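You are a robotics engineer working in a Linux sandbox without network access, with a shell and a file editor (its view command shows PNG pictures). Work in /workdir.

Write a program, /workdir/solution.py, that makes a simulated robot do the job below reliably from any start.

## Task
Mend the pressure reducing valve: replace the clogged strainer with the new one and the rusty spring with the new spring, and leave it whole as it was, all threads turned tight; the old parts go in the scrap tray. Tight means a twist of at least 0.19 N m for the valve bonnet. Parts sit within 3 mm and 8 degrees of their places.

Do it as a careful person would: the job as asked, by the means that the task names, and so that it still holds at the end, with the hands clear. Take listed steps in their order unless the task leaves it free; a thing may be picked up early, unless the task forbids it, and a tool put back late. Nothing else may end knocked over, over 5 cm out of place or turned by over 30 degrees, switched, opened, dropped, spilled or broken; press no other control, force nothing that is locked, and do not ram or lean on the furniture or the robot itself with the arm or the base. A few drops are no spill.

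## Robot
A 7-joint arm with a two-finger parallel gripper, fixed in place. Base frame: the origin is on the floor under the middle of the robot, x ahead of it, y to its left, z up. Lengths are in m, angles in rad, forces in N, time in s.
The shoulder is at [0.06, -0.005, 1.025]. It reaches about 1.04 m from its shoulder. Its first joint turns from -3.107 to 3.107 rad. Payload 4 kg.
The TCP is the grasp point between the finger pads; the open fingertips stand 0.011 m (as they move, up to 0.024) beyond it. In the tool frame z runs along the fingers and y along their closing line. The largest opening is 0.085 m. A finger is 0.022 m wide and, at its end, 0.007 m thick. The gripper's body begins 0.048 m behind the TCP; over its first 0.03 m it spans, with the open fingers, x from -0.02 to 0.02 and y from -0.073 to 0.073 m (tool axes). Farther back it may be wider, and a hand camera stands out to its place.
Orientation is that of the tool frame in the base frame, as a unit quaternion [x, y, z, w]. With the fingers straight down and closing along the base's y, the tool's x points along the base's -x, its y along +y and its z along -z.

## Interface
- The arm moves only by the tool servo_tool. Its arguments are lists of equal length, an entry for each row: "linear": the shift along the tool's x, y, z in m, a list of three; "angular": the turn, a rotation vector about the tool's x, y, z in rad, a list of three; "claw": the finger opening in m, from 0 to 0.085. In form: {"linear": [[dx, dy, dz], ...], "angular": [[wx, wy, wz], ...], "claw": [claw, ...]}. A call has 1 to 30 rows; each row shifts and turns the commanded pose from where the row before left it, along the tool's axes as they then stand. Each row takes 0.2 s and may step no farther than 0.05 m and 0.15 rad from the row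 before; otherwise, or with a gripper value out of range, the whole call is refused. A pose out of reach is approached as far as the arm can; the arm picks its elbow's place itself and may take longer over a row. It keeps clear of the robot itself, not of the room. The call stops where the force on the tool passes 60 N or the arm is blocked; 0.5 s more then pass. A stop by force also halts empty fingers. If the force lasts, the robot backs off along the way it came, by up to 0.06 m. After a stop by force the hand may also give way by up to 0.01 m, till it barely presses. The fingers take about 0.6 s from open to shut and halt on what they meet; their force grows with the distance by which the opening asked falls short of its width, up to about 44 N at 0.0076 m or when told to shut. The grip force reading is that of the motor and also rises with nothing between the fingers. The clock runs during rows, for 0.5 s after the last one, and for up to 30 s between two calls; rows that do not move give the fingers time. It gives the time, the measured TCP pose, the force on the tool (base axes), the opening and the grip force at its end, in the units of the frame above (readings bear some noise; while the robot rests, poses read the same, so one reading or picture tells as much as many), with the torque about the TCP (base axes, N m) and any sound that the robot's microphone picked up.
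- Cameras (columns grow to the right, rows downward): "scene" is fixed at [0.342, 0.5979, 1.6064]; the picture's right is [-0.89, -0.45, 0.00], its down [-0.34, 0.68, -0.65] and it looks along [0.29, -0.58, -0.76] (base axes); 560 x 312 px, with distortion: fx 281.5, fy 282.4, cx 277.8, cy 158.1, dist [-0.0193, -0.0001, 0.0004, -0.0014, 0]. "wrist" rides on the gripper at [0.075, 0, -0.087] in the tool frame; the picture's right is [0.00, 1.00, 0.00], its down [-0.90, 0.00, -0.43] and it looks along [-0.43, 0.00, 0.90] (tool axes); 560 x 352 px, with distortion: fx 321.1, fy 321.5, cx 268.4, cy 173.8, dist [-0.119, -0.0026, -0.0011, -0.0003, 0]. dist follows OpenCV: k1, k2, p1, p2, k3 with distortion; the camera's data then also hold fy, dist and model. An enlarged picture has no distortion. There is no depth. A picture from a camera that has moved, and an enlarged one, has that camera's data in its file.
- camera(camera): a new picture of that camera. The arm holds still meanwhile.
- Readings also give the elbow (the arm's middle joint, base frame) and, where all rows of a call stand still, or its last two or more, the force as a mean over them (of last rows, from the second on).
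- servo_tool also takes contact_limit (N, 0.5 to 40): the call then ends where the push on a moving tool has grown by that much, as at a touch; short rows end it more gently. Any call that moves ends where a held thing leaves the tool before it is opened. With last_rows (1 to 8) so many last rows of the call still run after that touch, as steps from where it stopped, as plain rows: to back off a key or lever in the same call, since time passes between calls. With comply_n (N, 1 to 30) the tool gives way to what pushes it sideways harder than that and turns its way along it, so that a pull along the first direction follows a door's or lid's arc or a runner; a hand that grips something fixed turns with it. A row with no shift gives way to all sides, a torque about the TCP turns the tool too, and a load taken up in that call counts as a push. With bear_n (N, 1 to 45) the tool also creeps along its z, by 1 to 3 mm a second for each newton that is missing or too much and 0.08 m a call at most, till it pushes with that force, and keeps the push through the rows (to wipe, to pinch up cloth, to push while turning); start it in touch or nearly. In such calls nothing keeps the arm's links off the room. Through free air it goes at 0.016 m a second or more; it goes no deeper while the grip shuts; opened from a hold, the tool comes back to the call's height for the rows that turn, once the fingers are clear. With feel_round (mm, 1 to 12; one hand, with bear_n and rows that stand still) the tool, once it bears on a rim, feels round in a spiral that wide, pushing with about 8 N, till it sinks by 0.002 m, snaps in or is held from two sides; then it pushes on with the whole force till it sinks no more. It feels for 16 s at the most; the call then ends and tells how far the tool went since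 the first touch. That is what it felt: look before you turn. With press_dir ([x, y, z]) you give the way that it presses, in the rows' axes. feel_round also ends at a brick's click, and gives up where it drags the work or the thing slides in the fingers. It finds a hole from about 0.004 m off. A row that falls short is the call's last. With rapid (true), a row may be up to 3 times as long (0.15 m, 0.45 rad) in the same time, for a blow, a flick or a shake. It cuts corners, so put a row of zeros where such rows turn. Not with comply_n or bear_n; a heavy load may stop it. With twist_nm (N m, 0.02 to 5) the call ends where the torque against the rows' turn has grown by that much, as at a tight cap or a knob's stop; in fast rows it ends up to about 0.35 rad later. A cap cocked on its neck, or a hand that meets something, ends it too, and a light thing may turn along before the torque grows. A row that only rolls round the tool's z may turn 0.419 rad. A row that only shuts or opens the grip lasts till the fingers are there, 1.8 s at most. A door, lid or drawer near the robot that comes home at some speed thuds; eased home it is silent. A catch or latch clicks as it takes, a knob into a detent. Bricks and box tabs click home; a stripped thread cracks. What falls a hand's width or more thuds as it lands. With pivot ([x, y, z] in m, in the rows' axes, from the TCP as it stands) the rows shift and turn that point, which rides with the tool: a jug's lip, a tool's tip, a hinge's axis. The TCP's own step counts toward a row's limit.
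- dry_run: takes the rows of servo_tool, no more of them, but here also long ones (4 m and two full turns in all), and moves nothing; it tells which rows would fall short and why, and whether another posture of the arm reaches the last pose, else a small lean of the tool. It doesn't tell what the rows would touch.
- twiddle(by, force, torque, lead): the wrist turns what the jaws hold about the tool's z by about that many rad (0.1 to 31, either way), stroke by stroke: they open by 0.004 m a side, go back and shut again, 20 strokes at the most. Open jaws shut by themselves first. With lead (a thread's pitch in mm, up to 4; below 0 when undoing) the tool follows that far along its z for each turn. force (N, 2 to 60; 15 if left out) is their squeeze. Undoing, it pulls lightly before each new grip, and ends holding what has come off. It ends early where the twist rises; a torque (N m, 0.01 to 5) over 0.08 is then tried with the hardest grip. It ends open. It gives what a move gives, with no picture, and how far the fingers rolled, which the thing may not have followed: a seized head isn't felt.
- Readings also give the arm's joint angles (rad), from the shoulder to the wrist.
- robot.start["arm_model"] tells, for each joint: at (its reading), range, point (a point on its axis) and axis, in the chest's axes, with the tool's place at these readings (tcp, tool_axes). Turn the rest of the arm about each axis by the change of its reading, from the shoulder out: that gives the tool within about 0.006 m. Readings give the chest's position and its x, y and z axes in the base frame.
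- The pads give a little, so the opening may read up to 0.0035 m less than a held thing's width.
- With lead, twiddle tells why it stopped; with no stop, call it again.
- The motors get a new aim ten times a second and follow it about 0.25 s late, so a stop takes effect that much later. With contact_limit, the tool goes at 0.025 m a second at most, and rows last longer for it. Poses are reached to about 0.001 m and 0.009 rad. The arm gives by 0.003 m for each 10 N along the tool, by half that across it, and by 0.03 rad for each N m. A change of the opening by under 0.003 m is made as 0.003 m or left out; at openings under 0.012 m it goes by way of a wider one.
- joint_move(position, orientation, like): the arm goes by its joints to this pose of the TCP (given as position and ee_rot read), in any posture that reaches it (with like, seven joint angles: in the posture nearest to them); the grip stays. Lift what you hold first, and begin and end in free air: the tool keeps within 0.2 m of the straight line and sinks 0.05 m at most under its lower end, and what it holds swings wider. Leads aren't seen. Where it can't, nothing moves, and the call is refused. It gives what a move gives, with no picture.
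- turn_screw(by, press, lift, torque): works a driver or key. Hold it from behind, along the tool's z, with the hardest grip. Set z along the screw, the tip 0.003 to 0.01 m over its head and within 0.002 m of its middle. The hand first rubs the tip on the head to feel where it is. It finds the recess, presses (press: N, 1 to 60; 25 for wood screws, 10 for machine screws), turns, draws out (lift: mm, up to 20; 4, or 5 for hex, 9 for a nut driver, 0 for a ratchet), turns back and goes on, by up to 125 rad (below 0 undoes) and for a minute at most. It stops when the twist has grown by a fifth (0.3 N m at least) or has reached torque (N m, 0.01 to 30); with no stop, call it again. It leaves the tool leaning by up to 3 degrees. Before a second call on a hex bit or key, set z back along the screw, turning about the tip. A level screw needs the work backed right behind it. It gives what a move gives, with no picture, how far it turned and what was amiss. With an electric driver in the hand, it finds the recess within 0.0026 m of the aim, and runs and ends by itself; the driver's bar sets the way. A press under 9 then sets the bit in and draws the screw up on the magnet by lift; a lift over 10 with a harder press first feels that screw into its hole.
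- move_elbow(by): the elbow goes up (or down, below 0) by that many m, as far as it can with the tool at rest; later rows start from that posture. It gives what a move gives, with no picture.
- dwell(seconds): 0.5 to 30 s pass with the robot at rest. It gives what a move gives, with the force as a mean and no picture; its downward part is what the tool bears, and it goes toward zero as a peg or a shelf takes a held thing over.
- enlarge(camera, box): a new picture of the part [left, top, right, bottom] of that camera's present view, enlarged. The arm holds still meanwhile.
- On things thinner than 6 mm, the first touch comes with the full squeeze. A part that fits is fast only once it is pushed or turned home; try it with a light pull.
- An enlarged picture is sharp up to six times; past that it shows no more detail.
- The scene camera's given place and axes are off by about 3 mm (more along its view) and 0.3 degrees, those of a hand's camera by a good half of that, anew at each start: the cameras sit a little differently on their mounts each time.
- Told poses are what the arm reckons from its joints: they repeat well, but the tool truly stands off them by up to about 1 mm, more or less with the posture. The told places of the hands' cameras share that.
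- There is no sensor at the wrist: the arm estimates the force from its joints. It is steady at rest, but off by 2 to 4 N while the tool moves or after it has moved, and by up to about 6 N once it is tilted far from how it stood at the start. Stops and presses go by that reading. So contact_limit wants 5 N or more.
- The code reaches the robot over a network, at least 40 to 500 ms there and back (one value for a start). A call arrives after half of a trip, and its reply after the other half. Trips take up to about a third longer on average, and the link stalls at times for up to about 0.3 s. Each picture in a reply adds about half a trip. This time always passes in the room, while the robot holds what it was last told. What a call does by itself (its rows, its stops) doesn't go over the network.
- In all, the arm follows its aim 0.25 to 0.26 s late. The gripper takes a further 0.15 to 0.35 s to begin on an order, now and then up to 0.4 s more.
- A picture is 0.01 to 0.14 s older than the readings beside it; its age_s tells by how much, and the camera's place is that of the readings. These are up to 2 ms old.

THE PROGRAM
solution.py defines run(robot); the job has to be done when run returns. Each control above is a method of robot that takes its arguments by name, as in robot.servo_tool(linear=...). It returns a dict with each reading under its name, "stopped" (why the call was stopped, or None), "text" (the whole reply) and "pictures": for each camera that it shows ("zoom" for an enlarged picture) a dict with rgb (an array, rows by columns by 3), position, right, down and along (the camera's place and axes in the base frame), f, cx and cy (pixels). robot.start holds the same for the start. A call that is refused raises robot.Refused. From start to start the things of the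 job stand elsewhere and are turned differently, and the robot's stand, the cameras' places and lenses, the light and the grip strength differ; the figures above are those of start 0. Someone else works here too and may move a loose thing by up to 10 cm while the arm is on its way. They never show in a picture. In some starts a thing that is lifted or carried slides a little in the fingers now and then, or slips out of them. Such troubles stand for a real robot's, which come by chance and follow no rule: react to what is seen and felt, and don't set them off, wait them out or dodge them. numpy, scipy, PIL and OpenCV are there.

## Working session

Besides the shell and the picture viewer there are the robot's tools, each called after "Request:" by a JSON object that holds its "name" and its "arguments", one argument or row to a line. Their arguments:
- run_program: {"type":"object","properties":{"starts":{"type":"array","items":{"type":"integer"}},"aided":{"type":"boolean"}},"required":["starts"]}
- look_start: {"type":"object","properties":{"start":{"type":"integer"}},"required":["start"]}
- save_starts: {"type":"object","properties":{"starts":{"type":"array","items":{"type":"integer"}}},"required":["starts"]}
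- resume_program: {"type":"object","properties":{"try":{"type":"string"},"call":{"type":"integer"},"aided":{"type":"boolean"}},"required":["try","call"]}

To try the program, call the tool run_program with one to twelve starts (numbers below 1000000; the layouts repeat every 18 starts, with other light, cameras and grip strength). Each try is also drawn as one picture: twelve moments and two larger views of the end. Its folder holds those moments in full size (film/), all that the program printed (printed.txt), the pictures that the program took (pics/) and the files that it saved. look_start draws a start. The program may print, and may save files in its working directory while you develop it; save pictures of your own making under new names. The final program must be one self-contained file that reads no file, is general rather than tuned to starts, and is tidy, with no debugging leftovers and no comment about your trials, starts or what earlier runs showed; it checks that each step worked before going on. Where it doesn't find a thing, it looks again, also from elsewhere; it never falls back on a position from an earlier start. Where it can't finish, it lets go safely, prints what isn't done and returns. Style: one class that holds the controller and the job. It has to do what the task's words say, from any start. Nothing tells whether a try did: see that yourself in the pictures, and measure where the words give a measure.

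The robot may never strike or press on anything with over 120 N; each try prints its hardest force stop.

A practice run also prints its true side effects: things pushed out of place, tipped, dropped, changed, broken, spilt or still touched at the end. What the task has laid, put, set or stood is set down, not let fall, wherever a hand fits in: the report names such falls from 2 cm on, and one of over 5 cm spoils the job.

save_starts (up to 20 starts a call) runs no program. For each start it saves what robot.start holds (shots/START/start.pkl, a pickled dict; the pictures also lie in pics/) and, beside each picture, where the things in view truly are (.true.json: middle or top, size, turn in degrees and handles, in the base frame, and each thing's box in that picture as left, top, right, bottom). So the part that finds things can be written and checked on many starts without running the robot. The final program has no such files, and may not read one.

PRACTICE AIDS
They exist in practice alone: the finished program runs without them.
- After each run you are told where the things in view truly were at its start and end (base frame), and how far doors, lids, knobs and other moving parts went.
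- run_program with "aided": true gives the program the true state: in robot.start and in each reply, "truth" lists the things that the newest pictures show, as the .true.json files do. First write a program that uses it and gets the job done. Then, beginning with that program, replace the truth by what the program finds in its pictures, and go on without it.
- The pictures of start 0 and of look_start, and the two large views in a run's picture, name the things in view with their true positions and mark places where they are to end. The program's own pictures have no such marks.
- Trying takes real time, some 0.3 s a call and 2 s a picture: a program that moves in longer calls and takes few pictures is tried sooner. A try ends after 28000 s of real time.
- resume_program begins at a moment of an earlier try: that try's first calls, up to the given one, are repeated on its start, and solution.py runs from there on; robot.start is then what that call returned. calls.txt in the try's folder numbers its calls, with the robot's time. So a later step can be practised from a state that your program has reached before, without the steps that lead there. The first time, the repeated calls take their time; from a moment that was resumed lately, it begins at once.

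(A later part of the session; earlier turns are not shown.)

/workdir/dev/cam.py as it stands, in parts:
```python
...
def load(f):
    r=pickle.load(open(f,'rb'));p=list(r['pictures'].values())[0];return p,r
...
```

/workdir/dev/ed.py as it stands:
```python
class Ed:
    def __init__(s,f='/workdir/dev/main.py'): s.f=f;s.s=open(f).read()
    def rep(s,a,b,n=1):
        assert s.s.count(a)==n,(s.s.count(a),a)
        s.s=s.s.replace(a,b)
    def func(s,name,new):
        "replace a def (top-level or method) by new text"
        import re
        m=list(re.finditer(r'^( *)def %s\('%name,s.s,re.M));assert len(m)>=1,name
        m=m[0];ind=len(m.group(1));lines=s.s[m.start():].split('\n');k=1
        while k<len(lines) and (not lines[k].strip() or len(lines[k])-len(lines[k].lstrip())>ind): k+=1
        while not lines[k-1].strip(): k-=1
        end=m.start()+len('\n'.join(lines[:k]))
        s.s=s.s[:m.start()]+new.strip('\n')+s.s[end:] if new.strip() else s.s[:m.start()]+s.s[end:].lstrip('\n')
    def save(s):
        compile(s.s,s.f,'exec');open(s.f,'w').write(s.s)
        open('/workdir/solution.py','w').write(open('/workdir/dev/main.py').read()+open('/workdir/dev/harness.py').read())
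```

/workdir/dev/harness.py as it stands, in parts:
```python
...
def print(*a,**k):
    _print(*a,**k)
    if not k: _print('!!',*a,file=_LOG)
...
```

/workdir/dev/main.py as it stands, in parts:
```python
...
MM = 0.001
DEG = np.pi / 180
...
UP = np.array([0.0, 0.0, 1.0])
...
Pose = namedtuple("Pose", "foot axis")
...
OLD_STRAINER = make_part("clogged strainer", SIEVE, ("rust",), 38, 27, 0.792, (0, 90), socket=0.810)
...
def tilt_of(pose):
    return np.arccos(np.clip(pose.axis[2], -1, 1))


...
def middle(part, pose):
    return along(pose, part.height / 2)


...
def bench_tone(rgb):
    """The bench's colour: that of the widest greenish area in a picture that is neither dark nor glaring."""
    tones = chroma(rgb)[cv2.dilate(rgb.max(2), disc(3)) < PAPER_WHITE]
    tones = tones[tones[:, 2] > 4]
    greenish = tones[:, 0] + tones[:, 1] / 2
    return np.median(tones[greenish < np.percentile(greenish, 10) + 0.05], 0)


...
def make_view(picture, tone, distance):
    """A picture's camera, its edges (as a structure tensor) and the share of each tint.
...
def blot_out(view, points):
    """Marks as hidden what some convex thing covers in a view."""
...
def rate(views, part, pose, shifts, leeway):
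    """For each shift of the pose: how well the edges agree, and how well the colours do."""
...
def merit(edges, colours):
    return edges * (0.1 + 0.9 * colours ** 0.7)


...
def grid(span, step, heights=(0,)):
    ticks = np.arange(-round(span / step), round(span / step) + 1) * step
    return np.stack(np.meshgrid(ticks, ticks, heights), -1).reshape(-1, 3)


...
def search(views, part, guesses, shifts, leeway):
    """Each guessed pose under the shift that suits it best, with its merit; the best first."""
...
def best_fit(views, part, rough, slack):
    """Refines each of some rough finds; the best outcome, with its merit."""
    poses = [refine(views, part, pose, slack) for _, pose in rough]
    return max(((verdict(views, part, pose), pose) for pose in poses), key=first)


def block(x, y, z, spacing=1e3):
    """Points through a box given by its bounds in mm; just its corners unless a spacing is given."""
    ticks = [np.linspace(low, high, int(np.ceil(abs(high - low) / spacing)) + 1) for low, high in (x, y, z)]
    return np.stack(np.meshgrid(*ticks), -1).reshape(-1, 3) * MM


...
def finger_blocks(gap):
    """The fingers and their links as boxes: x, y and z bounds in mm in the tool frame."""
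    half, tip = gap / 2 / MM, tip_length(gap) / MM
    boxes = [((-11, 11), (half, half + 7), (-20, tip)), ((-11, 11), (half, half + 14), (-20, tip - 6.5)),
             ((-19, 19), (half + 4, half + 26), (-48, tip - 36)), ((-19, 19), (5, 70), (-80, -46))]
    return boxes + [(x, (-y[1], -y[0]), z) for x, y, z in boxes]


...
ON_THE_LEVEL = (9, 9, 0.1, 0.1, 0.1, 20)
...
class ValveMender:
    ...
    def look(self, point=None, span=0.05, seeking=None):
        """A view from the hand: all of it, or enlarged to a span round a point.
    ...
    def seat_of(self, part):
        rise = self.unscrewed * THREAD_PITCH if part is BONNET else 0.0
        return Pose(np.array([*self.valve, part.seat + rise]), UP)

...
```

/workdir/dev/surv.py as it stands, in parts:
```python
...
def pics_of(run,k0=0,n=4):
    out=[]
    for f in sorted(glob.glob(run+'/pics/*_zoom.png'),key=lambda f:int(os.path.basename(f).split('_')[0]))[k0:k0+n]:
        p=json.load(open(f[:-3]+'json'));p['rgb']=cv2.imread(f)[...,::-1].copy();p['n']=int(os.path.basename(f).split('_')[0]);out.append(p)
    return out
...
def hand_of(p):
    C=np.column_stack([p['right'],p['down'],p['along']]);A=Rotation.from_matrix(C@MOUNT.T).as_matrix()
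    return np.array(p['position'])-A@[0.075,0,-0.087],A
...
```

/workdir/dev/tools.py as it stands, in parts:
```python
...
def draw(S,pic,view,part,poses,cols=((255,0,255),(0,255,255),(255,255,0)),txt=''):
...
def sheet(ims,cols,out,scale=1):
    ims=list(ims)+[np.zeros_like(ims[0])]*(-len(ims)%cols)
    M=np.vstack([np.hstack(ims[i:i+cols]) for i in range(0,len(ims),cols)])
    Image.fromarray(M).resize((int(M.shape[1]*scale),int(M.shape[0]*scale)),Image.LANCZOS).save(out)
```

View /workdir/dev/a.png

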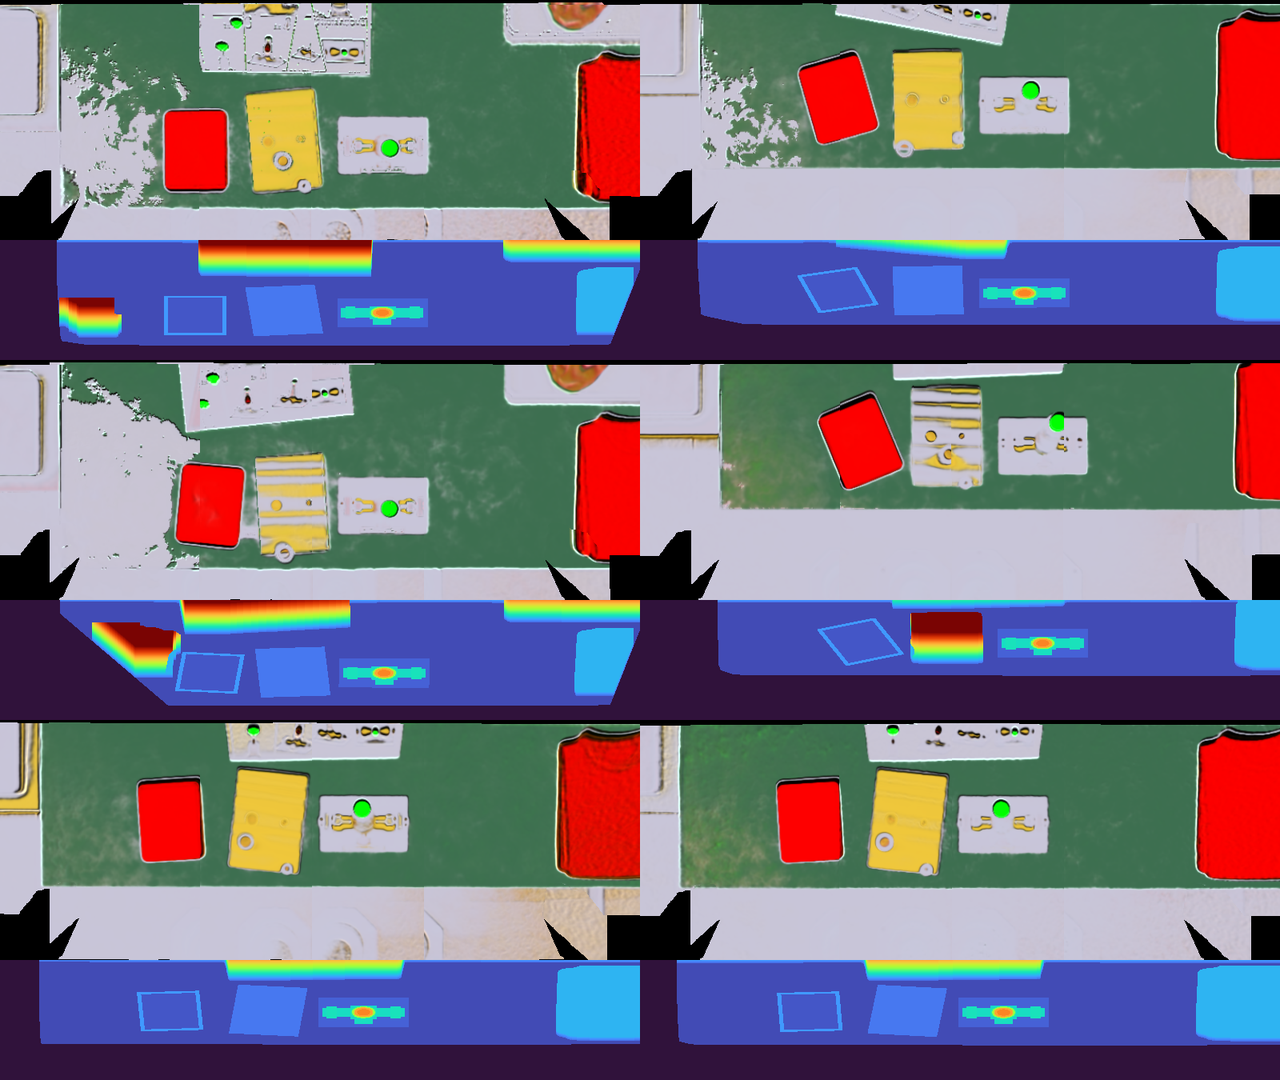

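```bash
cd /workdir/dev; cat ../runs/046_start145/printed.txt; awk '$1>=140 && $1<=330' ../runs/046_start145/calls.txt | awk '{printf "%s:%s:%s ",$1,$2,substr($4,1,3)}'; echo; grep -n "clogged" ../runs/043_start129/log.txt | head -20; grep -h "watch: clogged" ../runs/04[347]_*/log.txt | grep "809.0" | cut -c1-140
```

```text
203 s: the rusty spring slipped out of the fingers
285 s: the clogged strainer does not sit in the valve
322 s: the clogged strainer does not sit in the valve
359 s: the clogged strainer does not sit in the valve
397 s: the clogged strainer does not sit in the valve
513 s: the new spring is not where it was
The bonnet was turned 4.00 times, up to 0.70 N m.
The valve is mended.
140:275.9:ser 141:276.7:ser 142:278.6:ser 143:279.9:ser 144:281.1:ser 145:282.4:ser 146:282.5:enl 147:285.1:ser 148:285.2:enl 149:287.1:ser 150:290.7:joi 151:292.1:ser 152:292.2:enl 153:294.9:joi 154:295.0:enl 155:299.1:joi 156:299.2:enl 157:303.2:joi 158:303.4:enl 159:307.4:joi 160:314.0:ser 161:314.1:enl 162:318.2:ser 163:318.3:enl 164:322.4:ser 165:322.5:enl 166:324.4:ser 167:327.9:joi 168:329.1:ser 169:329.2:enl 170:331.9:joi 171:331.9:enl 172:336.1:joi 173:336.2:enl 174:340.1:joi 175:340.2:enl 176:344.2:joi 177:350.7:ser 178:350.8:enl 179:354.8:ser 180:354.9:enl 181:359.2:ser 182:359.3:enl 183:361.4:ser 184:364.9:joi 185:366.1:ser 186:366.1:enl 187:368.8:joi 188:368.9:enl 189:373.1:joi 190:373.2:enl 191:377.1:joi 192:377.2:enl 193:381.2:joi 194:388.6:ser 195:388.8:enl 196:392.7:ser 197:392.8:enl 198:397.1:ser 199:397.1:enl 200:399.1:ser 201:402.5:joi 202:403.7:ser 203:403.8:enl 204:406.5:joi 205:406.6:enl 206:410.7:joi 207:410.8:enl 208:414.9:joi 209:415.0:enl 210:419.0:joi 211:425.8:ser 212:425.8:enl 213:429.8:ser 214:429.9:enl 215:434.0:ser 216:434.1:enl 217:436.4:ser 218:438.3:ser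 219:438.4:enl 220:440.0:ser 221:447.2:ser 222:448.8:ser 223:449.1:enl 224:449.6:enl 225:451.3:ser 226:452.1:ser 227:454.0:ser 228:455.3:ser 229:456.5:ser 230:457.6:ser 231:457.7:enl 232:460.6:ser 233:460.7:enl 234:461.2:enl 235:462.3:ser 236:462.4:enl 237:464.2:ser 238:465.9:ser 239:465.9:enl 240:467.6:ser 241:472.3:ser 242:472.4:enl 243:474.1:ser 244:474.2:enl 245:475.6:ser 246:478.0:ser 247:479.2:ser 248:480.4:ser 249:481.6:ser 250:481.7:enl 251:484.4:ser 252:484.5:enl 253:485.0:enl 254:486.2:ser 255:486.3:enl 256:488.5:ser 257:490.2:ser 258:490.3:enl 259:491.9:ser 260:496.5:ser 261:496.6:enl 262:498.1:ser 263:498.2:enl 264:499.4:ser 265:502.3:ser 266:503.5:ser 267:504.7:ser 268:506.0:ser 269:506.1:enl 270:506.9:dry 271:511.3:ser 272:511.4:enl 273:511.9:enl 274:513.1:ser 275:513.2:enl 276:515.5:ser 277:521.7:joi 278:523.6:ser 279:523.7:enl 280:527.6:joi 281:527.7:enl 282:531.9:joi 283:532.0:enl 284:534.7:joi 285:534.8:enl 286:538.8:joi 287:545.4:ser 288:545.5:enl 289:549.5:ser 290:549.6:enl 291:550.8:dry 292:557.5:ser 293:558.7:ser 294:558.8:enl 295:559.4:enl 296:560.6:ser 297:560.7:enl 298:562.8:ser 299:564.5:ser 300:564.6:enl 301:566.2:ser 302:573.0:ser 303:573.1:enl 304:573.6:enl 305:578.0:ser 306:578.8:ser 307:580.8:ser 308:582.0:ser 309:583.2:ser 310:586.7:ser 311:586.8:enl 312:588.8:ser 313:588.9:enl 314:589.5:enl 315:590.6:ser 316:590.7:enl 317:592.7:ser 318:594.4:ser 319:594.5:enl 320:596.0:ser 321:602.8:ser 322:607.4:ser 323:607.5:enl 324:609.0:ser 325:609.0:enl 326:610.5:ser 327:612.5:ser 328:613.6:ser 329:614.8:ser 330:616.0:ser 
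62:#122 t227 remove clogged strainer
63:  #124 watch: clogged strainer 0.74 at [619.4, -108.9, 809.0] tilt 0 err [4.4, 0.1, 0.0] truetilt 0
64:  STACK clogged strainer off [4.0, 0.1] drift [0.0, 0.0] valve [615.4, -109.0] true [0.615, -0.109]
72:  #139 watch: clogged strainer 0.83 at [566.5, 328.2, 761.0] tilt 0 err [0.5, 1.2, -0.0] truetilt 0
156:END clogged strainer [0.566, 0.327, 0.761] 0
  #124 watch: clogged strainer 0.81 at [665.8, -160.6, 809.0] tilt 0 err [0.8, 0.4, 0.0] truetilt 0
  #124 watch: clogged strainer 0.83 at [614.4, -261.9, 809.0] tilt 0 err [0.4, -1.9, 0.0] truetilt 0
  #124 watch: clogged strainer 0.80 at [515.4, -210.7, 809.0] tilt 0 err [0.4, -0.7, 0.0] truetilt 0
  #124 watch: clogged strainer 0.74 at [619.4, -108.9, 809.0] tilt 0 err [4.4, 0.1, 0.0] truetilt 0
  #124 watch: clogged strainer 0.81 at [515.1, -161.4, 809.0] tilt 0 err [-0.9, -1.4, -0.0] truetilt 0
  #124 watch: clogged strainer 0.84 at [564.9, -161.7, 809.0] tilt 0 err [-0.1, -1.7, 0.0] truetilt 0
  #124 watch: clogged strainer 0.79 at [665.1, -108.7, 809.0] tilt 0 err [0.1, 0.3, -0.0] truetilt 0
  #124 watch: clogged strainer 0.81 at [665.2, -210.5, 809.0] tilt 0 err [0.2, -1.5, 0.0] truetilt 0
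  #124 watch: clogged strainer 0.84 at [614.6, -261.6, 809.0] tilt 0 err [-0.4, -1.6, 0.0] truetilt 0
  #124 watch: clogged strainer 0.86 at [666.1, -158.1, 809.0] tilt 0 err [1.1, 0.9, 0.0] truetilt 0
  #124 watch: clogged strainer 0.82 at [565.0, -161.3, 809.0] tilt 0 err [-0.0, -1.3, 0.0] truetilt 0
  #124 watch: clogged strainer 0.81 at [665.2, -211.5, 809.0] tilt 0 err [0.2, -0.5, 0.0] truetilt 0
  #169 watch: clogged strainer 0.81 at [515.2, -211.8, 809.0] tilt 0 err [0.2, -0.8, 0.0] truetilt 0
```

```bash
cd /workdir/dev; cat > seat.py <<'EOF'
from surv import *
def pic_n(run,n):
    f=glob.glob(run+'/pics/%03d_zoom.png'%n)
    if not f: return None
    p=json.load(open(f[0][:-3]+'json'));p['rgb']=cv2.imread(f[0])[...,::-1].copy();return p
EOF
ls ../runs/046_start145/pics | grep zoom.png | tr '\n' ' ' | cut -c1-1500; head -c 600 ../runs/043_start129/log.txt; ls ../runs/043_start129
```

```text
004_zoom.png 007_zoom.png 009_zoom.png 012_zoom.png 016_zoom.png 018_zoom.png 021_zoom.png 023_zoom.png 026_zoom.png 028_zoom.png 031_zoom.png 033_zoom.png 036_zoom.png 080_zoom.png 084_zoom.png 085_zoom.png 093_zoom.png 095_zoom.png 098_zoom.png 102_zoom.png 103_zoom.png 110_zoom.png 113_zoom.png 116_zoom.png 123_zoom.png 126_zoom.png 128_zoom.png 130_zoom.png 134_zoom.png 136_zoom.png 138_zoom.png 139_zoom.png 141_zoom.png 144_zoom.png 148_zoom.png 149_zoom.png 156_zoom.png 159_zoom.png 162_zoom.png 165_zoom.png 166_zoom.png 174_zoom.png 176_zoom.png 181_zoom.png 183_zoom.png 185_zoom.png 187_zoom.png 191_zoom.png 193_zoom.png 195_zoom.png 200_zoom.png 202_zoom.png 204_zoom.png 206_zoom.png 210_zoom.png 212_zoom.png 214_zoom.png 219_zoom.png 221_zoom.png 223_zoom.png 225_zoom.png 229_zoom.png 231_zoom.png 233_zoom.png 237_zoom.png 239_zoom.png 242_zoom.png 244_zoom.png 247_zoom.png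 249_zoom.png 252_zoom.png 255_zoom.png 259_zoom.png 260_zoom.png 268_zoom.png 270_zoom.png 271_zoom.png 273_zoom.png 276_zoom.png 279_zoom.png 281_zoom.png 287_zoom.png 290_zoom.png 291_zoom.png 293_zoom.png 296_zoom.png 299_zoom.png 301_zoom.png 307_zoom.png 311_zoom.png 312_zoom.png 314_zoom.png 318_zoom.png 320_zoom.png 322_zoom.png 324_zoom.png 328_zoom.png 330_zoom.png 334_zoom.png 335_zoom.png 337_zoom.png 340_zoom.png 344_zoom.png 345_zoom.png 352_zoom.png 354_zoom.png 355_zoom.png 357_zoom.png 360_zoom.png 365_zoom.png 367_zoom.png 373_zoom.png 375_zoom.png 376_zoom.png 378_zoom.png 381_z
  #10 survey: spares board [0.3, 1.3] 0 scrap tray [-1.0, 1.0] 0 reducing valve stand [-1.0, 2.3] 0
  #12 watch: valve bonnet 0.76 at [614.4, -108.9, 852.5] tilt 0 err [-0.6, 1.1, -0.5] truetilt 0
  #14 watch: valve bonnet 0.73 at [615.1, -108.5, 852.5] tilt 0 err [0.1, 1.5, -0.5] truetilt 0
  #16 watch: valve bonnet 0.74 at [615.7, -109.4, 852.5] tilt 0 err [0.7, 0.6, -0.5] truetilt 0
  #18 watch: valve bonnet 0.72 at [614.3, -109.6, 852.5] tilt 0 err [-0.7, 0.4, -0.5] truetilt 0
  #18 calibrate: [615.0, -109.1] off [-0.2, 0.5, -2.7]
#18 t42 find new strainer
  #18 candidates: new strainer 19calls.txt
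film
film.png
log.txt
pics
printed.txt
solution.py
views.pkl
```

```bash
cd /workdir/dev; grep -m1 calibrate ../runs/047_start145/log.txt; cat > d8.py <<'EOF'
from seat import *
run='../runs/046_start145';tone=bench_tone(pics_of(run)[0]['rgb'])
valve=np.array([0.5152,-0.2113]);ims=[]
part=OLD_STRAINER;seat=Pose(np.array([*valve,part.seat]),UP)
for n in (176,195,252):
    p=pic_n(run,n);pos,A=hand_of(p);d=(middle(part,seat)-p['position'])@np.array(p['along'])
    v=make_view(p,tone,d);v.valve=valve
    for b in finger_blocks(0.056): blot_out(v,pos+block(*b)@A.T)
    sh=grid(8*MM,2*MM);sc=merit(*rate([v],part,seat,sh,1.2*MM));print(n);print((sc.reshape(9,9)*100).round().astype(int)[3:6])
    st=search([v],part,[seat],sh,1.2*MM);m,f=best_fit([v],part,st,ON_THE_LEVEL);m2,f2=best_fit([v],part,[(0,seat)],ON_THE_LEVEL)
    print(m,(f.foot-seat.foot)*1e3,m2,(f2.foot-seat.foot)*1e3)
    ims+=[p['rgb'][:340,:550],draw(S,p,v,part,[f,f2])[:340,:550]]
sheet(ims,2,'a.png')
EOF
python d8.py
```

```text
  #18 calibrate: [514.8, -210.5] off [1.1, 0.6, -3.7]
176
[[12 10 18 32 45 61 71 75 67]
 [ 5 12 21 36 56 72 79 81 66]
 [ 8 16 24 41 59 78 75 68 61]]
0.7429663119785606 [ 5.77741199e+00 -6.93901131e-01  3.30950971e-03] 0.723942302926132 [ 1.93614762  1.3203435  -0.01232609]
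195
[[12 11 19 33 45 59 70 75 67]
 [ 6 12 22 37 56 72 77 80 67]
 [ 7 16 26 42 62 78 76 68 60]]
0.7438545148867596 [ 5.79645010e+00 -5.90080751e-01  3.82179822e-03] 0.7015867755977561 [ 1.93315076  1.45812878 -0.01064517]
252
[[13 11 20 33 46 61 69 74 66]
 [ 6 13 23 37 56 72 77 79 62]
 [ 9 17 27 44 65 77 74 66 59]]
0.7334865306637575 [ 5.73008073e+00 -7.04650847e-01  3.43508902e-03] 0.6997690790379532 [ 1.79558036  1.40823913 -0.01096146]
```

View /workdir/dev/a.png

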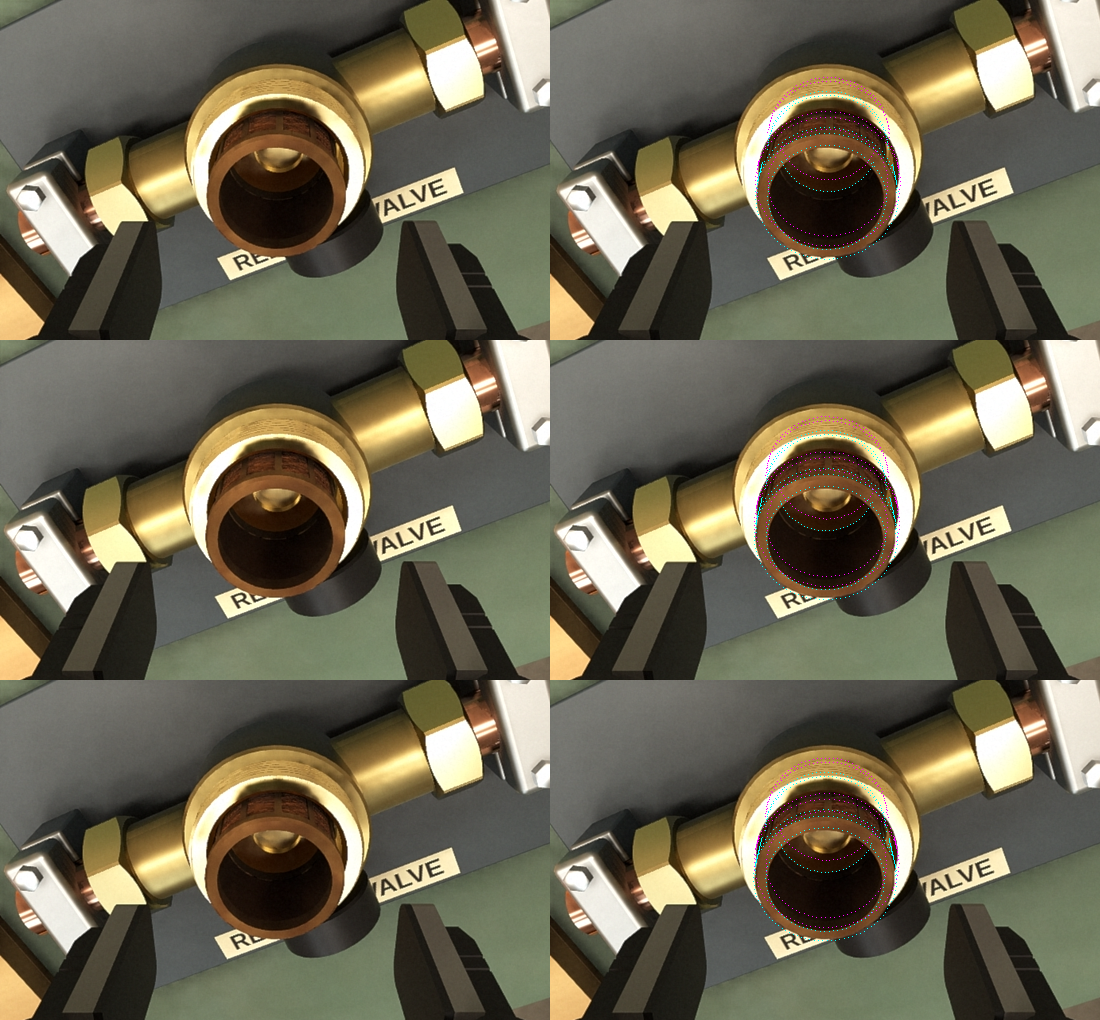

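```bash
cd /workdir/dev; python - <<'EOF'
from ed import Ed
e=Ed()
e.func('watch','''
    def watch(self, part, pose, span=15 * MM, doubt=0.0):
        """Looks for a part close to an expected pose; gives its merit and pose, and the view.

        A fit from farther off has to beat the nearest one by the doubt.
        """
        view = self.look(middle(part, pose), max(part.radius, part.height / 3) + 0.03, part)
        turns = (0, -10 * DEG, 10 * DEG) if np.sin(tilt_of(pose)) > 0.2 else (0,)
        axes = [Rotation.from_rotvec(UP * turn).apply(pose.axis) for turn in turns]
        guesses = [Pose(middle(part, pose) - axis * part.height / 2, axis) for axis in axes]
        starts = search([view], part, guesses, grid(span, 2 * MM), 1.2 * MM)[:2]
        near, far = (best_fit([view], part, rough, ON_THE_LEVEL) for rough in ([(0.0, pose)], starts))
        return (*(far if far[0] > near[0] + doubt else near), view)
''')
e.rep('''self.watch(part, self.seat_of(part), span)''','''self.watch(part, self.seat_of(part), span, 0.12 if part.socket else 0.0)''')
e.save()
EOF
sed -n '/def survey/,/def valve_shapes/p' main.py
```

```text
    def survey(self, ahead=0.0, aside=0.0, outward=0.0):
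        """Maps the whole bench from above, and finds the board, the tray and the valve's stand.

        The lookouts may be shifted, and the camera turned outward.
        """
        self.overview = []
        x = 0.5 if self.stand is None else self.stand.centre[0] - 0.09
        for y in np.linspace(-0.45, 0.39, 4)[::1 if self.position[1] < 0 else -1]:
            self.swing(Stance(np.array([x + ahead, y + aside, 1.14]), 0.0, CAMERA_LEAN + outward))
            if self.claw < OPEN:
                self.grip(OPEN)
            self.overview.append(self.look())
        self.swing(HOME)
        self.chart(self.overview)
        stand = fit_slab(self.maps["grey"] * around(SHOULDER, WORK_RADIUS + STAND_SIZE[1] / 2), STAND_SIZE)
        if stand and np.linalg.norm(stand.centre - SHOULDER[:2]) < WORK_RADIUS:
            facing = stand.angle + np.pi * (np.cos(stand.angle - bearing_of(stand.centre)) > 0)
            self.stand = stand._replace(angle=facing)
            if self.valve is None or np.linalg.norm(self.valve - stand.centre) > 8 * MM:
                self.valve = stand.centre

    def valve_shapes(self, spacing):
```

Request:
{"name": "run_program", "arguments": {
  "starts": [154,129,5065,5067,5070,5076,5085,5114,5009,5014],
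  "aided": true
}}

```text
start 154: the program ran to its end; ended at 622 s after 303 calls; force stops 0; side effects: none; picture: runs/054_start154/film.png
truly, at the start (base frame, m): new strainer middle [0.48, 0.047, 0.774], turned 105.0 degrees; new spring middle [0.423, -0.002, 0.777], turned 116.0 degrees; valve bonnet middle [0.515, -0.21, 0.853], turned -90.0 degrees; scrap top [0.503, 0.259, 0.744], turned -89.0 degrees; reducing valve stand middle [0.515, -0.21, 0.775], turned -90.0 degrees
truly, at the end (base frame, m): valve bonnet middle [0.515, -0.21, 0.853], turned -155.0 degrees; clogged strainer middle [0.465, 0.235, 0.761], turned -35.0 degrees; rusty spring middle [0.517, 0.238, 0.764], turned -38.0 degrees; scrap top [0.503, 0.259, 0.744], turned -89.0 degrees; spares board middle [0.527, 0.039, 0.748], turned -85.0 degrees; reducing valve leaflet middle [0.792, 0.031, 0.873], turned -91.0 degrees; reducing valve stand middle [0.515, -0.21, 0.775], turned -90.0 degrees
317 s: the new strainer is not where it was
The bonnet was turned 4.00 times, up to 0.66 N m.
The valve is mended.

start 129: the program ran to its end; ended at 505 s after 310 calls; force stops 0; side effects: none; picture: runs/054_start129/film.png
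truly, at the start (base frame, m): new strainer middle [0.508, 0.126, 0.774], turned -105.0 degrees; new spring middle [0.504, 0.022, 0.752], turned -10.0 degrees; valve bonnet middle [0.615, -0.11, 0.853], turned -90.0 degrees; scrap top [0.584, 0.352, 0.744], turned -95.0 degrees
truly, at the end (base frame, m): valve bonnet middle [0.615, -0.11, 0.853], turned -160.0 degrees; clogged strainer middle [0.567, 0.33, 0.761], turned -47.0 degrees; rusty spring middle [0.616, 0.326, 0.764], turned -48.0 degrees; scrap top [0.584, 0.352, 0.744], turned -95.0 degrees; reducing valve stand middle [0.615, -0.11, 0.775], turned -90.0 degrees; spares board middle [0.606, 0.121, 0.748], turned -98.0 degrees
The bonnet was turned 4.03 times, up to 0.74 N m.
The valve is mended.

start 5065: the program ran to its end; ended at 467 s after 290 calls; force stops 0; side effects: none; picture: runs/054_start5065/film.png
truly, at the start (base frame, m): new strainer middle [0.633, -0.014, 0.774], turned 179.0 degrees; new spring middle [0.569, -0.076, 0.777], turned -38.0 degrees; valve bonnet middle [0.665, -0.26, 0.853], turned -90.0 degrees; scrap top [0.67, 0.197, 0.744], turned -68.0 degrees
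truly, at the end (base frame, m): valve bonnet middle [0.665, -0.26, 0.853], turned -154.0 degrees; clogged strainer middle [0.689, 0.182, 0.761], turned -50.0 degrees; rusty spring middle [0.641, 0.162, 0.764], turned -54.0 degrees; scrap top [0.67, 0.197, 0.744], turned -68.0 degrees; spares board middle [0.686, -0.018, 0.748], turned -89.0 degrees
The bonnet was turned 4.06 times, up to 0.66 N m.
The valve is mended.

start 5067: the program ran to its end; ended at 476 s after 296 calls; force stops 0; side effects: none; picture: runs/054_start5067/film.png
truly, at the start (base frame, m): new strainer middle [0.507, 0.09, 0.774], turned -3.0 degrees; new spring middle [0.533, -0.055, 0.777], turned -152.0 degrees; valve bonnet middle [0.615, -0.21, 0.853], turned -90.0 degrees; scrap top [0.63, 0.254, 0.744], turned -74.0 degrees
truly, at the end (base frame, m): valve bonnet middle [0.615, -0.21, 0.853], turned -160.0 degrees; clogged strainer middle [0.64, 0.234, 0.761], turned -47.0 degrees; rusty spring middle [0.592, 0.223, 0.764], turned -47.0 degrees; scrap top [0.63, 0.254, 0.744], turned -74.0 degrees; spares board middle [0.627, 0.03, 0.748], turned -89.0 degrees
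The bonnet was turned 4.05 times, up to 0.60 N m.
The valve is mended.

start 5070: the program ran to its end; ended at 502 s after 297 calls; force stops 0; side effects: none; picture: runs/054_start5070/film.png
truly, at the start (base frame, m): new strainer middle [0.581, 0.049, 0.774], turned 119.0 degrees; new spring middle [0.551, -0.058, 0.777], turned -95.0 degrees; valve bonnet middle [0.615, -0.26, 0.853], turned -90.0 degrees; scrap top [0.635, 0.218, 0.744], turned -87.0 degrees
truly, at the end (base frame, m): valve bonnet middle [0.615, -0.26, 0.853], turned -155.0 degrees; clogged strainer middle [0.668, 0.194, 0.761], turned -45.0 degrees; rusty spring middle [0.616, 0.194, 0.764], turned -47.0 degrees; scrap top [0.635, 0.218, 0.744], turned -87.0 degrees; spares board middle [0.634, -0.025, 0.748], turned -95.0 degrees
The bonnet was turned 4.02 times, up to 0.60 N m.
The valve is mended.

start 5076: the program ran to its end; ended at 2361 s after 545 calls; force stops 0; side effects: rv bonnet on the floor; picture: runs/054_start5076/film.png
truly, at the start (base frame, m): new strainer middle [0.56, 0.128, 0.774], turned -139.0 degrees; new spring middle [0.624, 0.012, 0.777], turned 49.0 degrees; valve bonnet middle [0.665, -0.16, 0.853], turned -90.0 degrees; scrap top [0.666, 0.304, 0.744], turned -62.0 degrees
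truly, at the end (base frame, m): new strainer middle [0.665, -0.16, 0.809], turned -167.0 degrees; valve cartridge middle [0.666, -0.161, 0.822], turned -108.0 degrees; new spring middle [0.665, -0.16, 0.855], turned 32.0 degrees; spring plate middle [0.664, -0.16, 0.877], turned -67.0 degrees; valve bonnet middle [0.267, -0.269, 0.026], turned -68.0 degrees; clogged strainer middle [0.684, 0.29, 0.761], turned -50.0 degrees; rusty spring middle [0.636, 0.266, 0.764], turned -49.0 degrees; scrap top [0.666, 0.304, 0.744], turned -62.0 degrees; spares board middle [0.656, 0.065, 0.748], turned -85.0 degrees; reducing valve stand middle [0.665, -0.16, 0.775], turned -90.0 degrees
376 s: the valve bonnet is not where it was
476 s: the valve bonnet slipped out of the fingers
1075 s: the valve bonnet is nowhere to be seen
1702 s: the valve bonnet is nowhere to be seen
2328 s: the valve bonnet is nowhere to be seen
Not done: the valve bonnet is not in the valve; the bonnet is not tightened

start 5085: the program ran to its end; ended at 598 s after 291 calls; force stops 0; side effects: none; picture: runs/054_start5085/film.png
truly, at the start (base frame, m): new strainer middle [0.507, 0.09, 0.774], turned -3.0 degrees; new spring middle [0.533, -0.055, 0.777], turned -152.0 degrees; valve bonnet middle [0.615, -0.21, 0.853], turned -90.0 degrees; scrap top [0.63, 0.254, 0.744], turned -74.0 degrees
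truly, at the end (base frame, m): valve bonnet middle [0.615, -0.21, 0.853], turned -155.0 degrees; clogged strainer middle [0.643, 0.234, 0.761], turned -47.0 degrees; rusty spring middle [0.592, 0.221, 0.764], turned -47.0 degrees; scrap top [0.63, 0.254, 0.744], turned -74.0 degrees; spares board middle [0.627, 0.03, 0.748], turned -89.0 degrees
The bonnet was turned 3.99 times, up to 0.81 N m.
The valve is mended.

start 5114: the program ran to its end; ended at 549 s after 282 calls; force stops 0; side effects: none; picture: runs/054_start5114/film.png
truly, at the start (base frame, m): new strainer middle [0.533, 0.127, 0.774], turned 102.0 degrees; new spring middle [0.47, 0.041, 0.777], turned 146.0 degrees; valve bonnet middle [0.565, -0.16, 0.853], turned -90.0 degrees; scrap top [0.575, 0.308, 0.744], turned -69.0 degrees
truly, at the end (base frame, m): valve bonnet middle [0.565, -0.16, 0.853], turned -157.0 degrees; clogged strainer middle [0.58, 0.287, 0.761], turned -44.0 degrees; rusty spring middle [0.532, 0.275, 0.764], turned -42.0 degrees; scrap top [0.575, 0.308, 0.744], turned -69.0 degrees; spares board middle [0.57, 0.091, 0.748], turned -87.0 degrees; reducing valve stand middle [0.565, -0.16, 0.775], turned -90.0 degrees
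The bonnet was turned 4.00 times, up to 0.84 N m.
The valve is mended.

start 5009: the program ran to its end; ended at 514 s after 291 calls; force stops 0; side effects: none; picture: runs/054_start5009/film.png
truly, at the start (base frame, m): new strainer middle [0.567, 0.134, 0.774], turned -82.0 degrees; new spring middle [0.505, 0.039, 0.777], turned 93.0 degrees; valve bonnet middle [0.615, -0.16, 0.853], turned -90.0 degrees; scrap top [0.621, 0.323, 0.744], turned -86.0 degrees; reducing valve stand middle [0.615, -0.16, 0.775], turned -90.0 degrees
truly, at the end (base frame, m): valve bonnet middle [0.615, -0.16, 0.853], turned -156.0 degrees; clogged strainer middle [0.628, 0.298, 0.761], turned -46.0 degrees; rusty spring middle [0.576, 0.298, 0.764], turned -44.0 degrees; scrap top [0.621, 0.323, 0.744], turned -86.0 degrees; spares board middle [0.621, 0.08, 0.748], turned -96.0 degrees; reducing valve stand middle [0.615, -0.16, 0.775], turned -90.0 degrees
The bonnet was turned 4.01 times, up to 0.74 N m.
The valve is mended.

start 5014: the program ran to its end; ended at 559 s after 329 calls; force stops 0; side effects: none; picture: runs/054_start5014/film.png
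truly, at the start (base frame, m): new strainer middle [0.48, 0.047, 0.774], turned 105.0 degrees; new spring middle [0.423, -0.002, 0.777], turned 116.0 degrees; valve bonnet middle [0.515, -0.21, 0.853], turned -90.0 degrees; scrap top [0.503, 0.259, 0.744], turned -89.0 degrees
truly, at the end (base frame, m): valve bonnet middle [0.515, -0.21, 0.853], turned -154.0 degrees; clogged strainer middle [0.536, 0.234, 0.761], turned -39.0 degrees; rusty spring middle [0.484, 0.234, 0.764], turned -37.0 degrees; scrap top [0.503, 0.259, 0.744], turned -89.0 degrees; spares board middle [0.527, 0.039, 0.748], turned -85.0 degrees; reducing valve leaflet middle [0.792, 0.031, 0.873], turned -91.0 degrees; reducing valve stand middle [0.515, -0.21, 0.775], turned -90.0 degrees
290 s: the valve cartridge is not where it was
The bonnet was turned 4.10 times, up to 0.59 N m.
The valve is mended.
```

```bash
cd /workdir; grep -n "" runs/054_start5076/log.txt | sed -n '/bonnet is not where/,$p' | cut -c1-220 | head -34; grep -n "let_go\|plan_spot" runs/054_start5076/log.txt | head -4
```

```text
126:!! 376 s: the valve bonnet is not where it was
127:#224 t376 recover
128:  #235 survey: spares board [0.2, 2.0] -0 scrap tray [-2.0, 2.2] 0 reducing valve stand [-1.2, 2.3] 0
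129:#235 t398 find valve bonnet
130:  #235 candidates: valve bonnet 24 [[715.9, -372.1], [519.7, 90.3], [649.9, -18.2], [624.1, 5.8]] true [0.716, -0.373, 0.794] cpu 35
131:  #239 inspect: valve bonnet near [715.9, -372.1] 0.74 at [714.2, -372.8, 794.5] tilt 0 err [-1.8, 0.2, 0.5] truetilt 0
132:#239 t435 install valve bonnet
133:  #240 plan_grasp: turn 0 lean 15 depth 8.1 open 61
134:  #243 watch: valve bonnet 0.83 at [715.3, -373.5, 794.5] tilt 0 err [-0.7, -0.5, 0.5] truetilt 0
135:  #245 watch: valve bonnet 0.75 at [715.5, -373.7, 794.5] tilt 0 err [-0.5, -0.7, 0.5] truetilt 0
136:  #248 see_in_hand: 0.62 [-2.4, 22.6] 15 | 0.66 [-2.2, 21.5] 15 | 0.68 [-0.7, 19.4] 15 true ([-2.0, 22.1], 0) gap 43.6
137:  #249 plan_spot: [632.0, -358.0] turn 0 lean 15
138:  #252 see_in_hand: 0.68 [-2.2, 21.5] 15 | 0.69 [-2.0, 21.1] 15 | 0.71 [-0.5, 18.9] 16 true ([-2.3, 23.0], 0) gap 43.6
139:  #252 check_hold: at [632.2, -357.7, 829.5] tilt 0 err [0.2, 0.3, 0.5] truetilt 0
140:  #252 plan_spot: [632.0, -358.0] turn 0 lean 15
141:    #255 servo_tool stop: row 7: the force on the tool chang F [0.9, -0.5, -0.8] M [0.22, 0.15, 0.14] z 0.8169 ('foot est 740.0', [0.74, 0.849]) 
142:  let_go at [632.5, -358.5, 794.5] tilt 0 err [0.5, -0.5, -0.5] truetilt 0 F [0.9, -0.5, -0.8]
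143:  #259 watch: valve bonnet 0.69 at [632.3, -359.3, 794.5] tilt 0 err [0.3, -0.3, 0.5] truetilt 0
144:#259 t463 install valve bonnet
145:  #259 plan_grasp: turn 0 lean 0 depth 6.0 open 61
146:  #262 watch: valve bonnet 0.78 at [632.1, -359.2, 794.5] tilt 0 err [0.1, -0.2, 0.5] truetilt 0
147:  #264 watch: valve bonnet 0.69 at [632.0, -359.2, 794.5] tilt 0 err [0.0, -0.2, 0.5] truetilt 0
148:  #267 see_in_hand: 0.51 [-0.5, 25.5] -0 | 0.60 [-0.2, 23.3] -0 | 0.60 [0.7, 22.4] -0 true ([-0.6, 25.0], 0) gap 43.6
149:    #269 servo_tool stop: row 7: the held thing left the too F [0.7, -0.5, -1.5] M [0.24, 0.19, 0.14] z 0.8972 ('foot est 817.3', [0.729, 0.81]) 
150:!! 476 s: the valve bonnet slipped out of the fingers
151:#269 t476 recover
152:  #280 survey: spares board [-0.5, 1.3] -0 scrap tray [-0.8, 3.0] 0 reducing valve stand [-1.2, 2.3] 0
153:#280 t496 find valve bonnet
154:  #280 candidates: valve bonnet 21 [[622.1, 9.8], [687.7, 59.8], [684.3, 133.9], [642.3, 105.7]] true [0.267, -0.269, 0.026] cpu 30
155:  #284 inspect: valve bonnet near [622.1, 9.8] 0.16 at [658.2, -22.8, 791.6] tilt 112 err [391.2, 246.2, 765.6] truetilt 96 cpu 21
156:  #288 inspect: valve bonnet near [629.1, -303.1] 0.14 at [662.3, -292.2, 774.6] tilt 112 err [395.3, -23.2, 748.6] truetilt 96 cpu 22
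157:  #292 inspect: valve bonnet near [687.7, 59.8] 0.09 at [724.2, 84.7, 791.6] tilt 112 err [457.2, 353.7, 765.6] truetilt 96 cpu 21
158:  #296 inspect: valve bonnet near [684.3, 133.9] 0.09 at [719.5, 132.5, 765.1] tilt 96 err [452.5, 401.5, 739.1] truetilt 96 cpu 34
159:  #300 inspect: valve bonnet near [664.2, -160.5] 0.00 at [663.9, -159.6, 860.5] tilt 0 err [396.9, 109.4, 834.5] truetilt 96 cpu 23
22:  #63 plan_spot: [664.0, -334.0] turn 0 lean -0
25:  #66 plan_spot: [664.0, -334.0] turn 0 lean -0
27:  let_go at [664.5, -334.1, 793.9] tilt 0 err [0.5, -0.1, -1.1] truetilt 0 F [0.5, 1.1, 0.9]
33:  #79 plan_spot: [612.0, -426.0] turn 0 lean -0
```

View /workdir/runs/054_start5076/film.png

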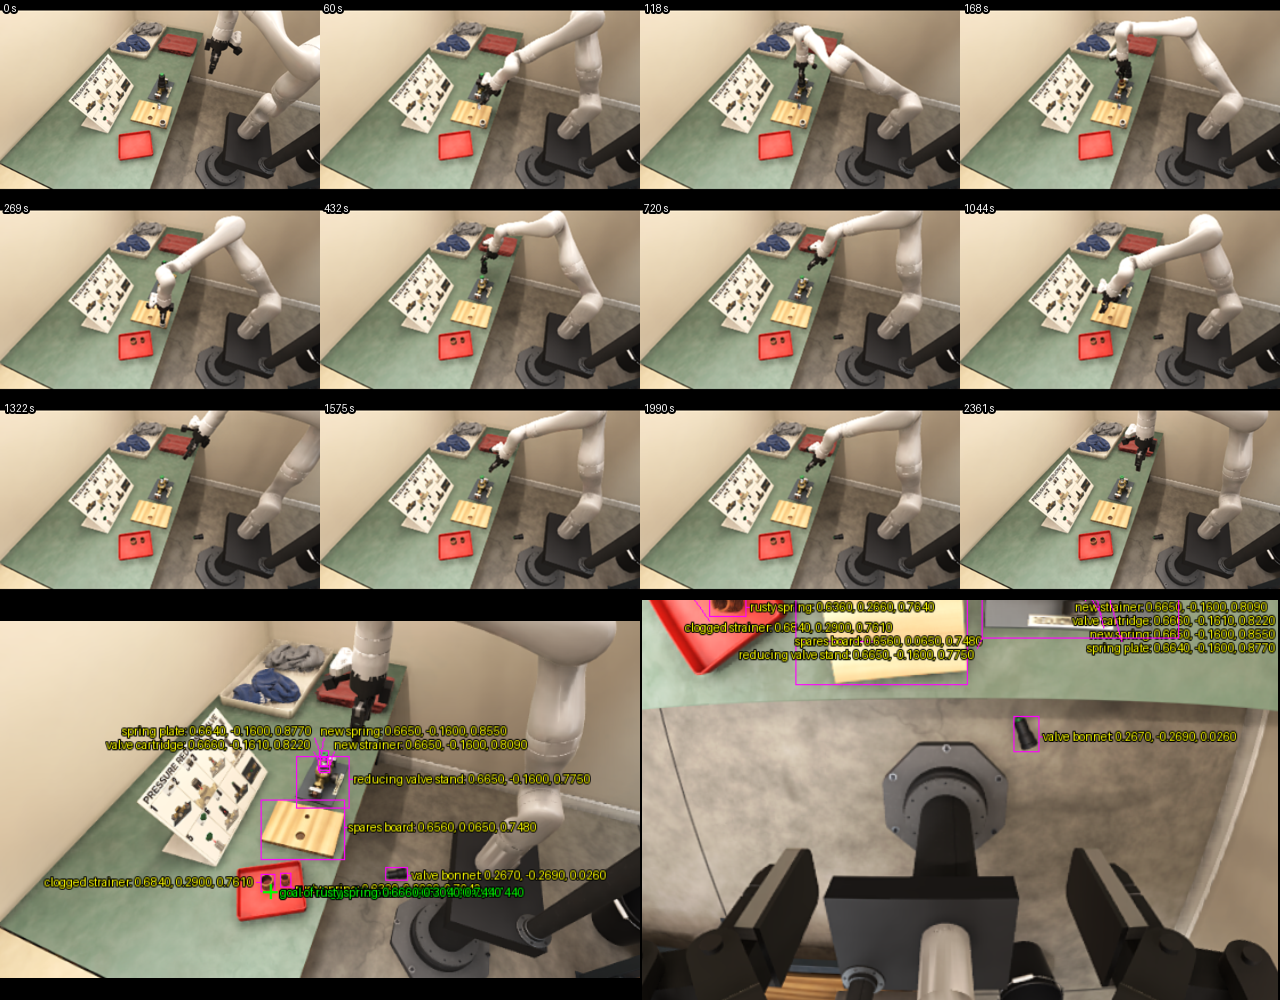

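```bash
cd /workdir; cp dev/main.py dev/main_055.py; cp dev/main.py solution.py; python -m pyflakes solution.py 2>&1 | head; awk 'length>120' solution.py | wc -l; grep -n "open(\|pickle\|truth" solution.py; wc -l solution.py
```

```text
python3.13: No module named pyflakes
0
1668 solution.py
```

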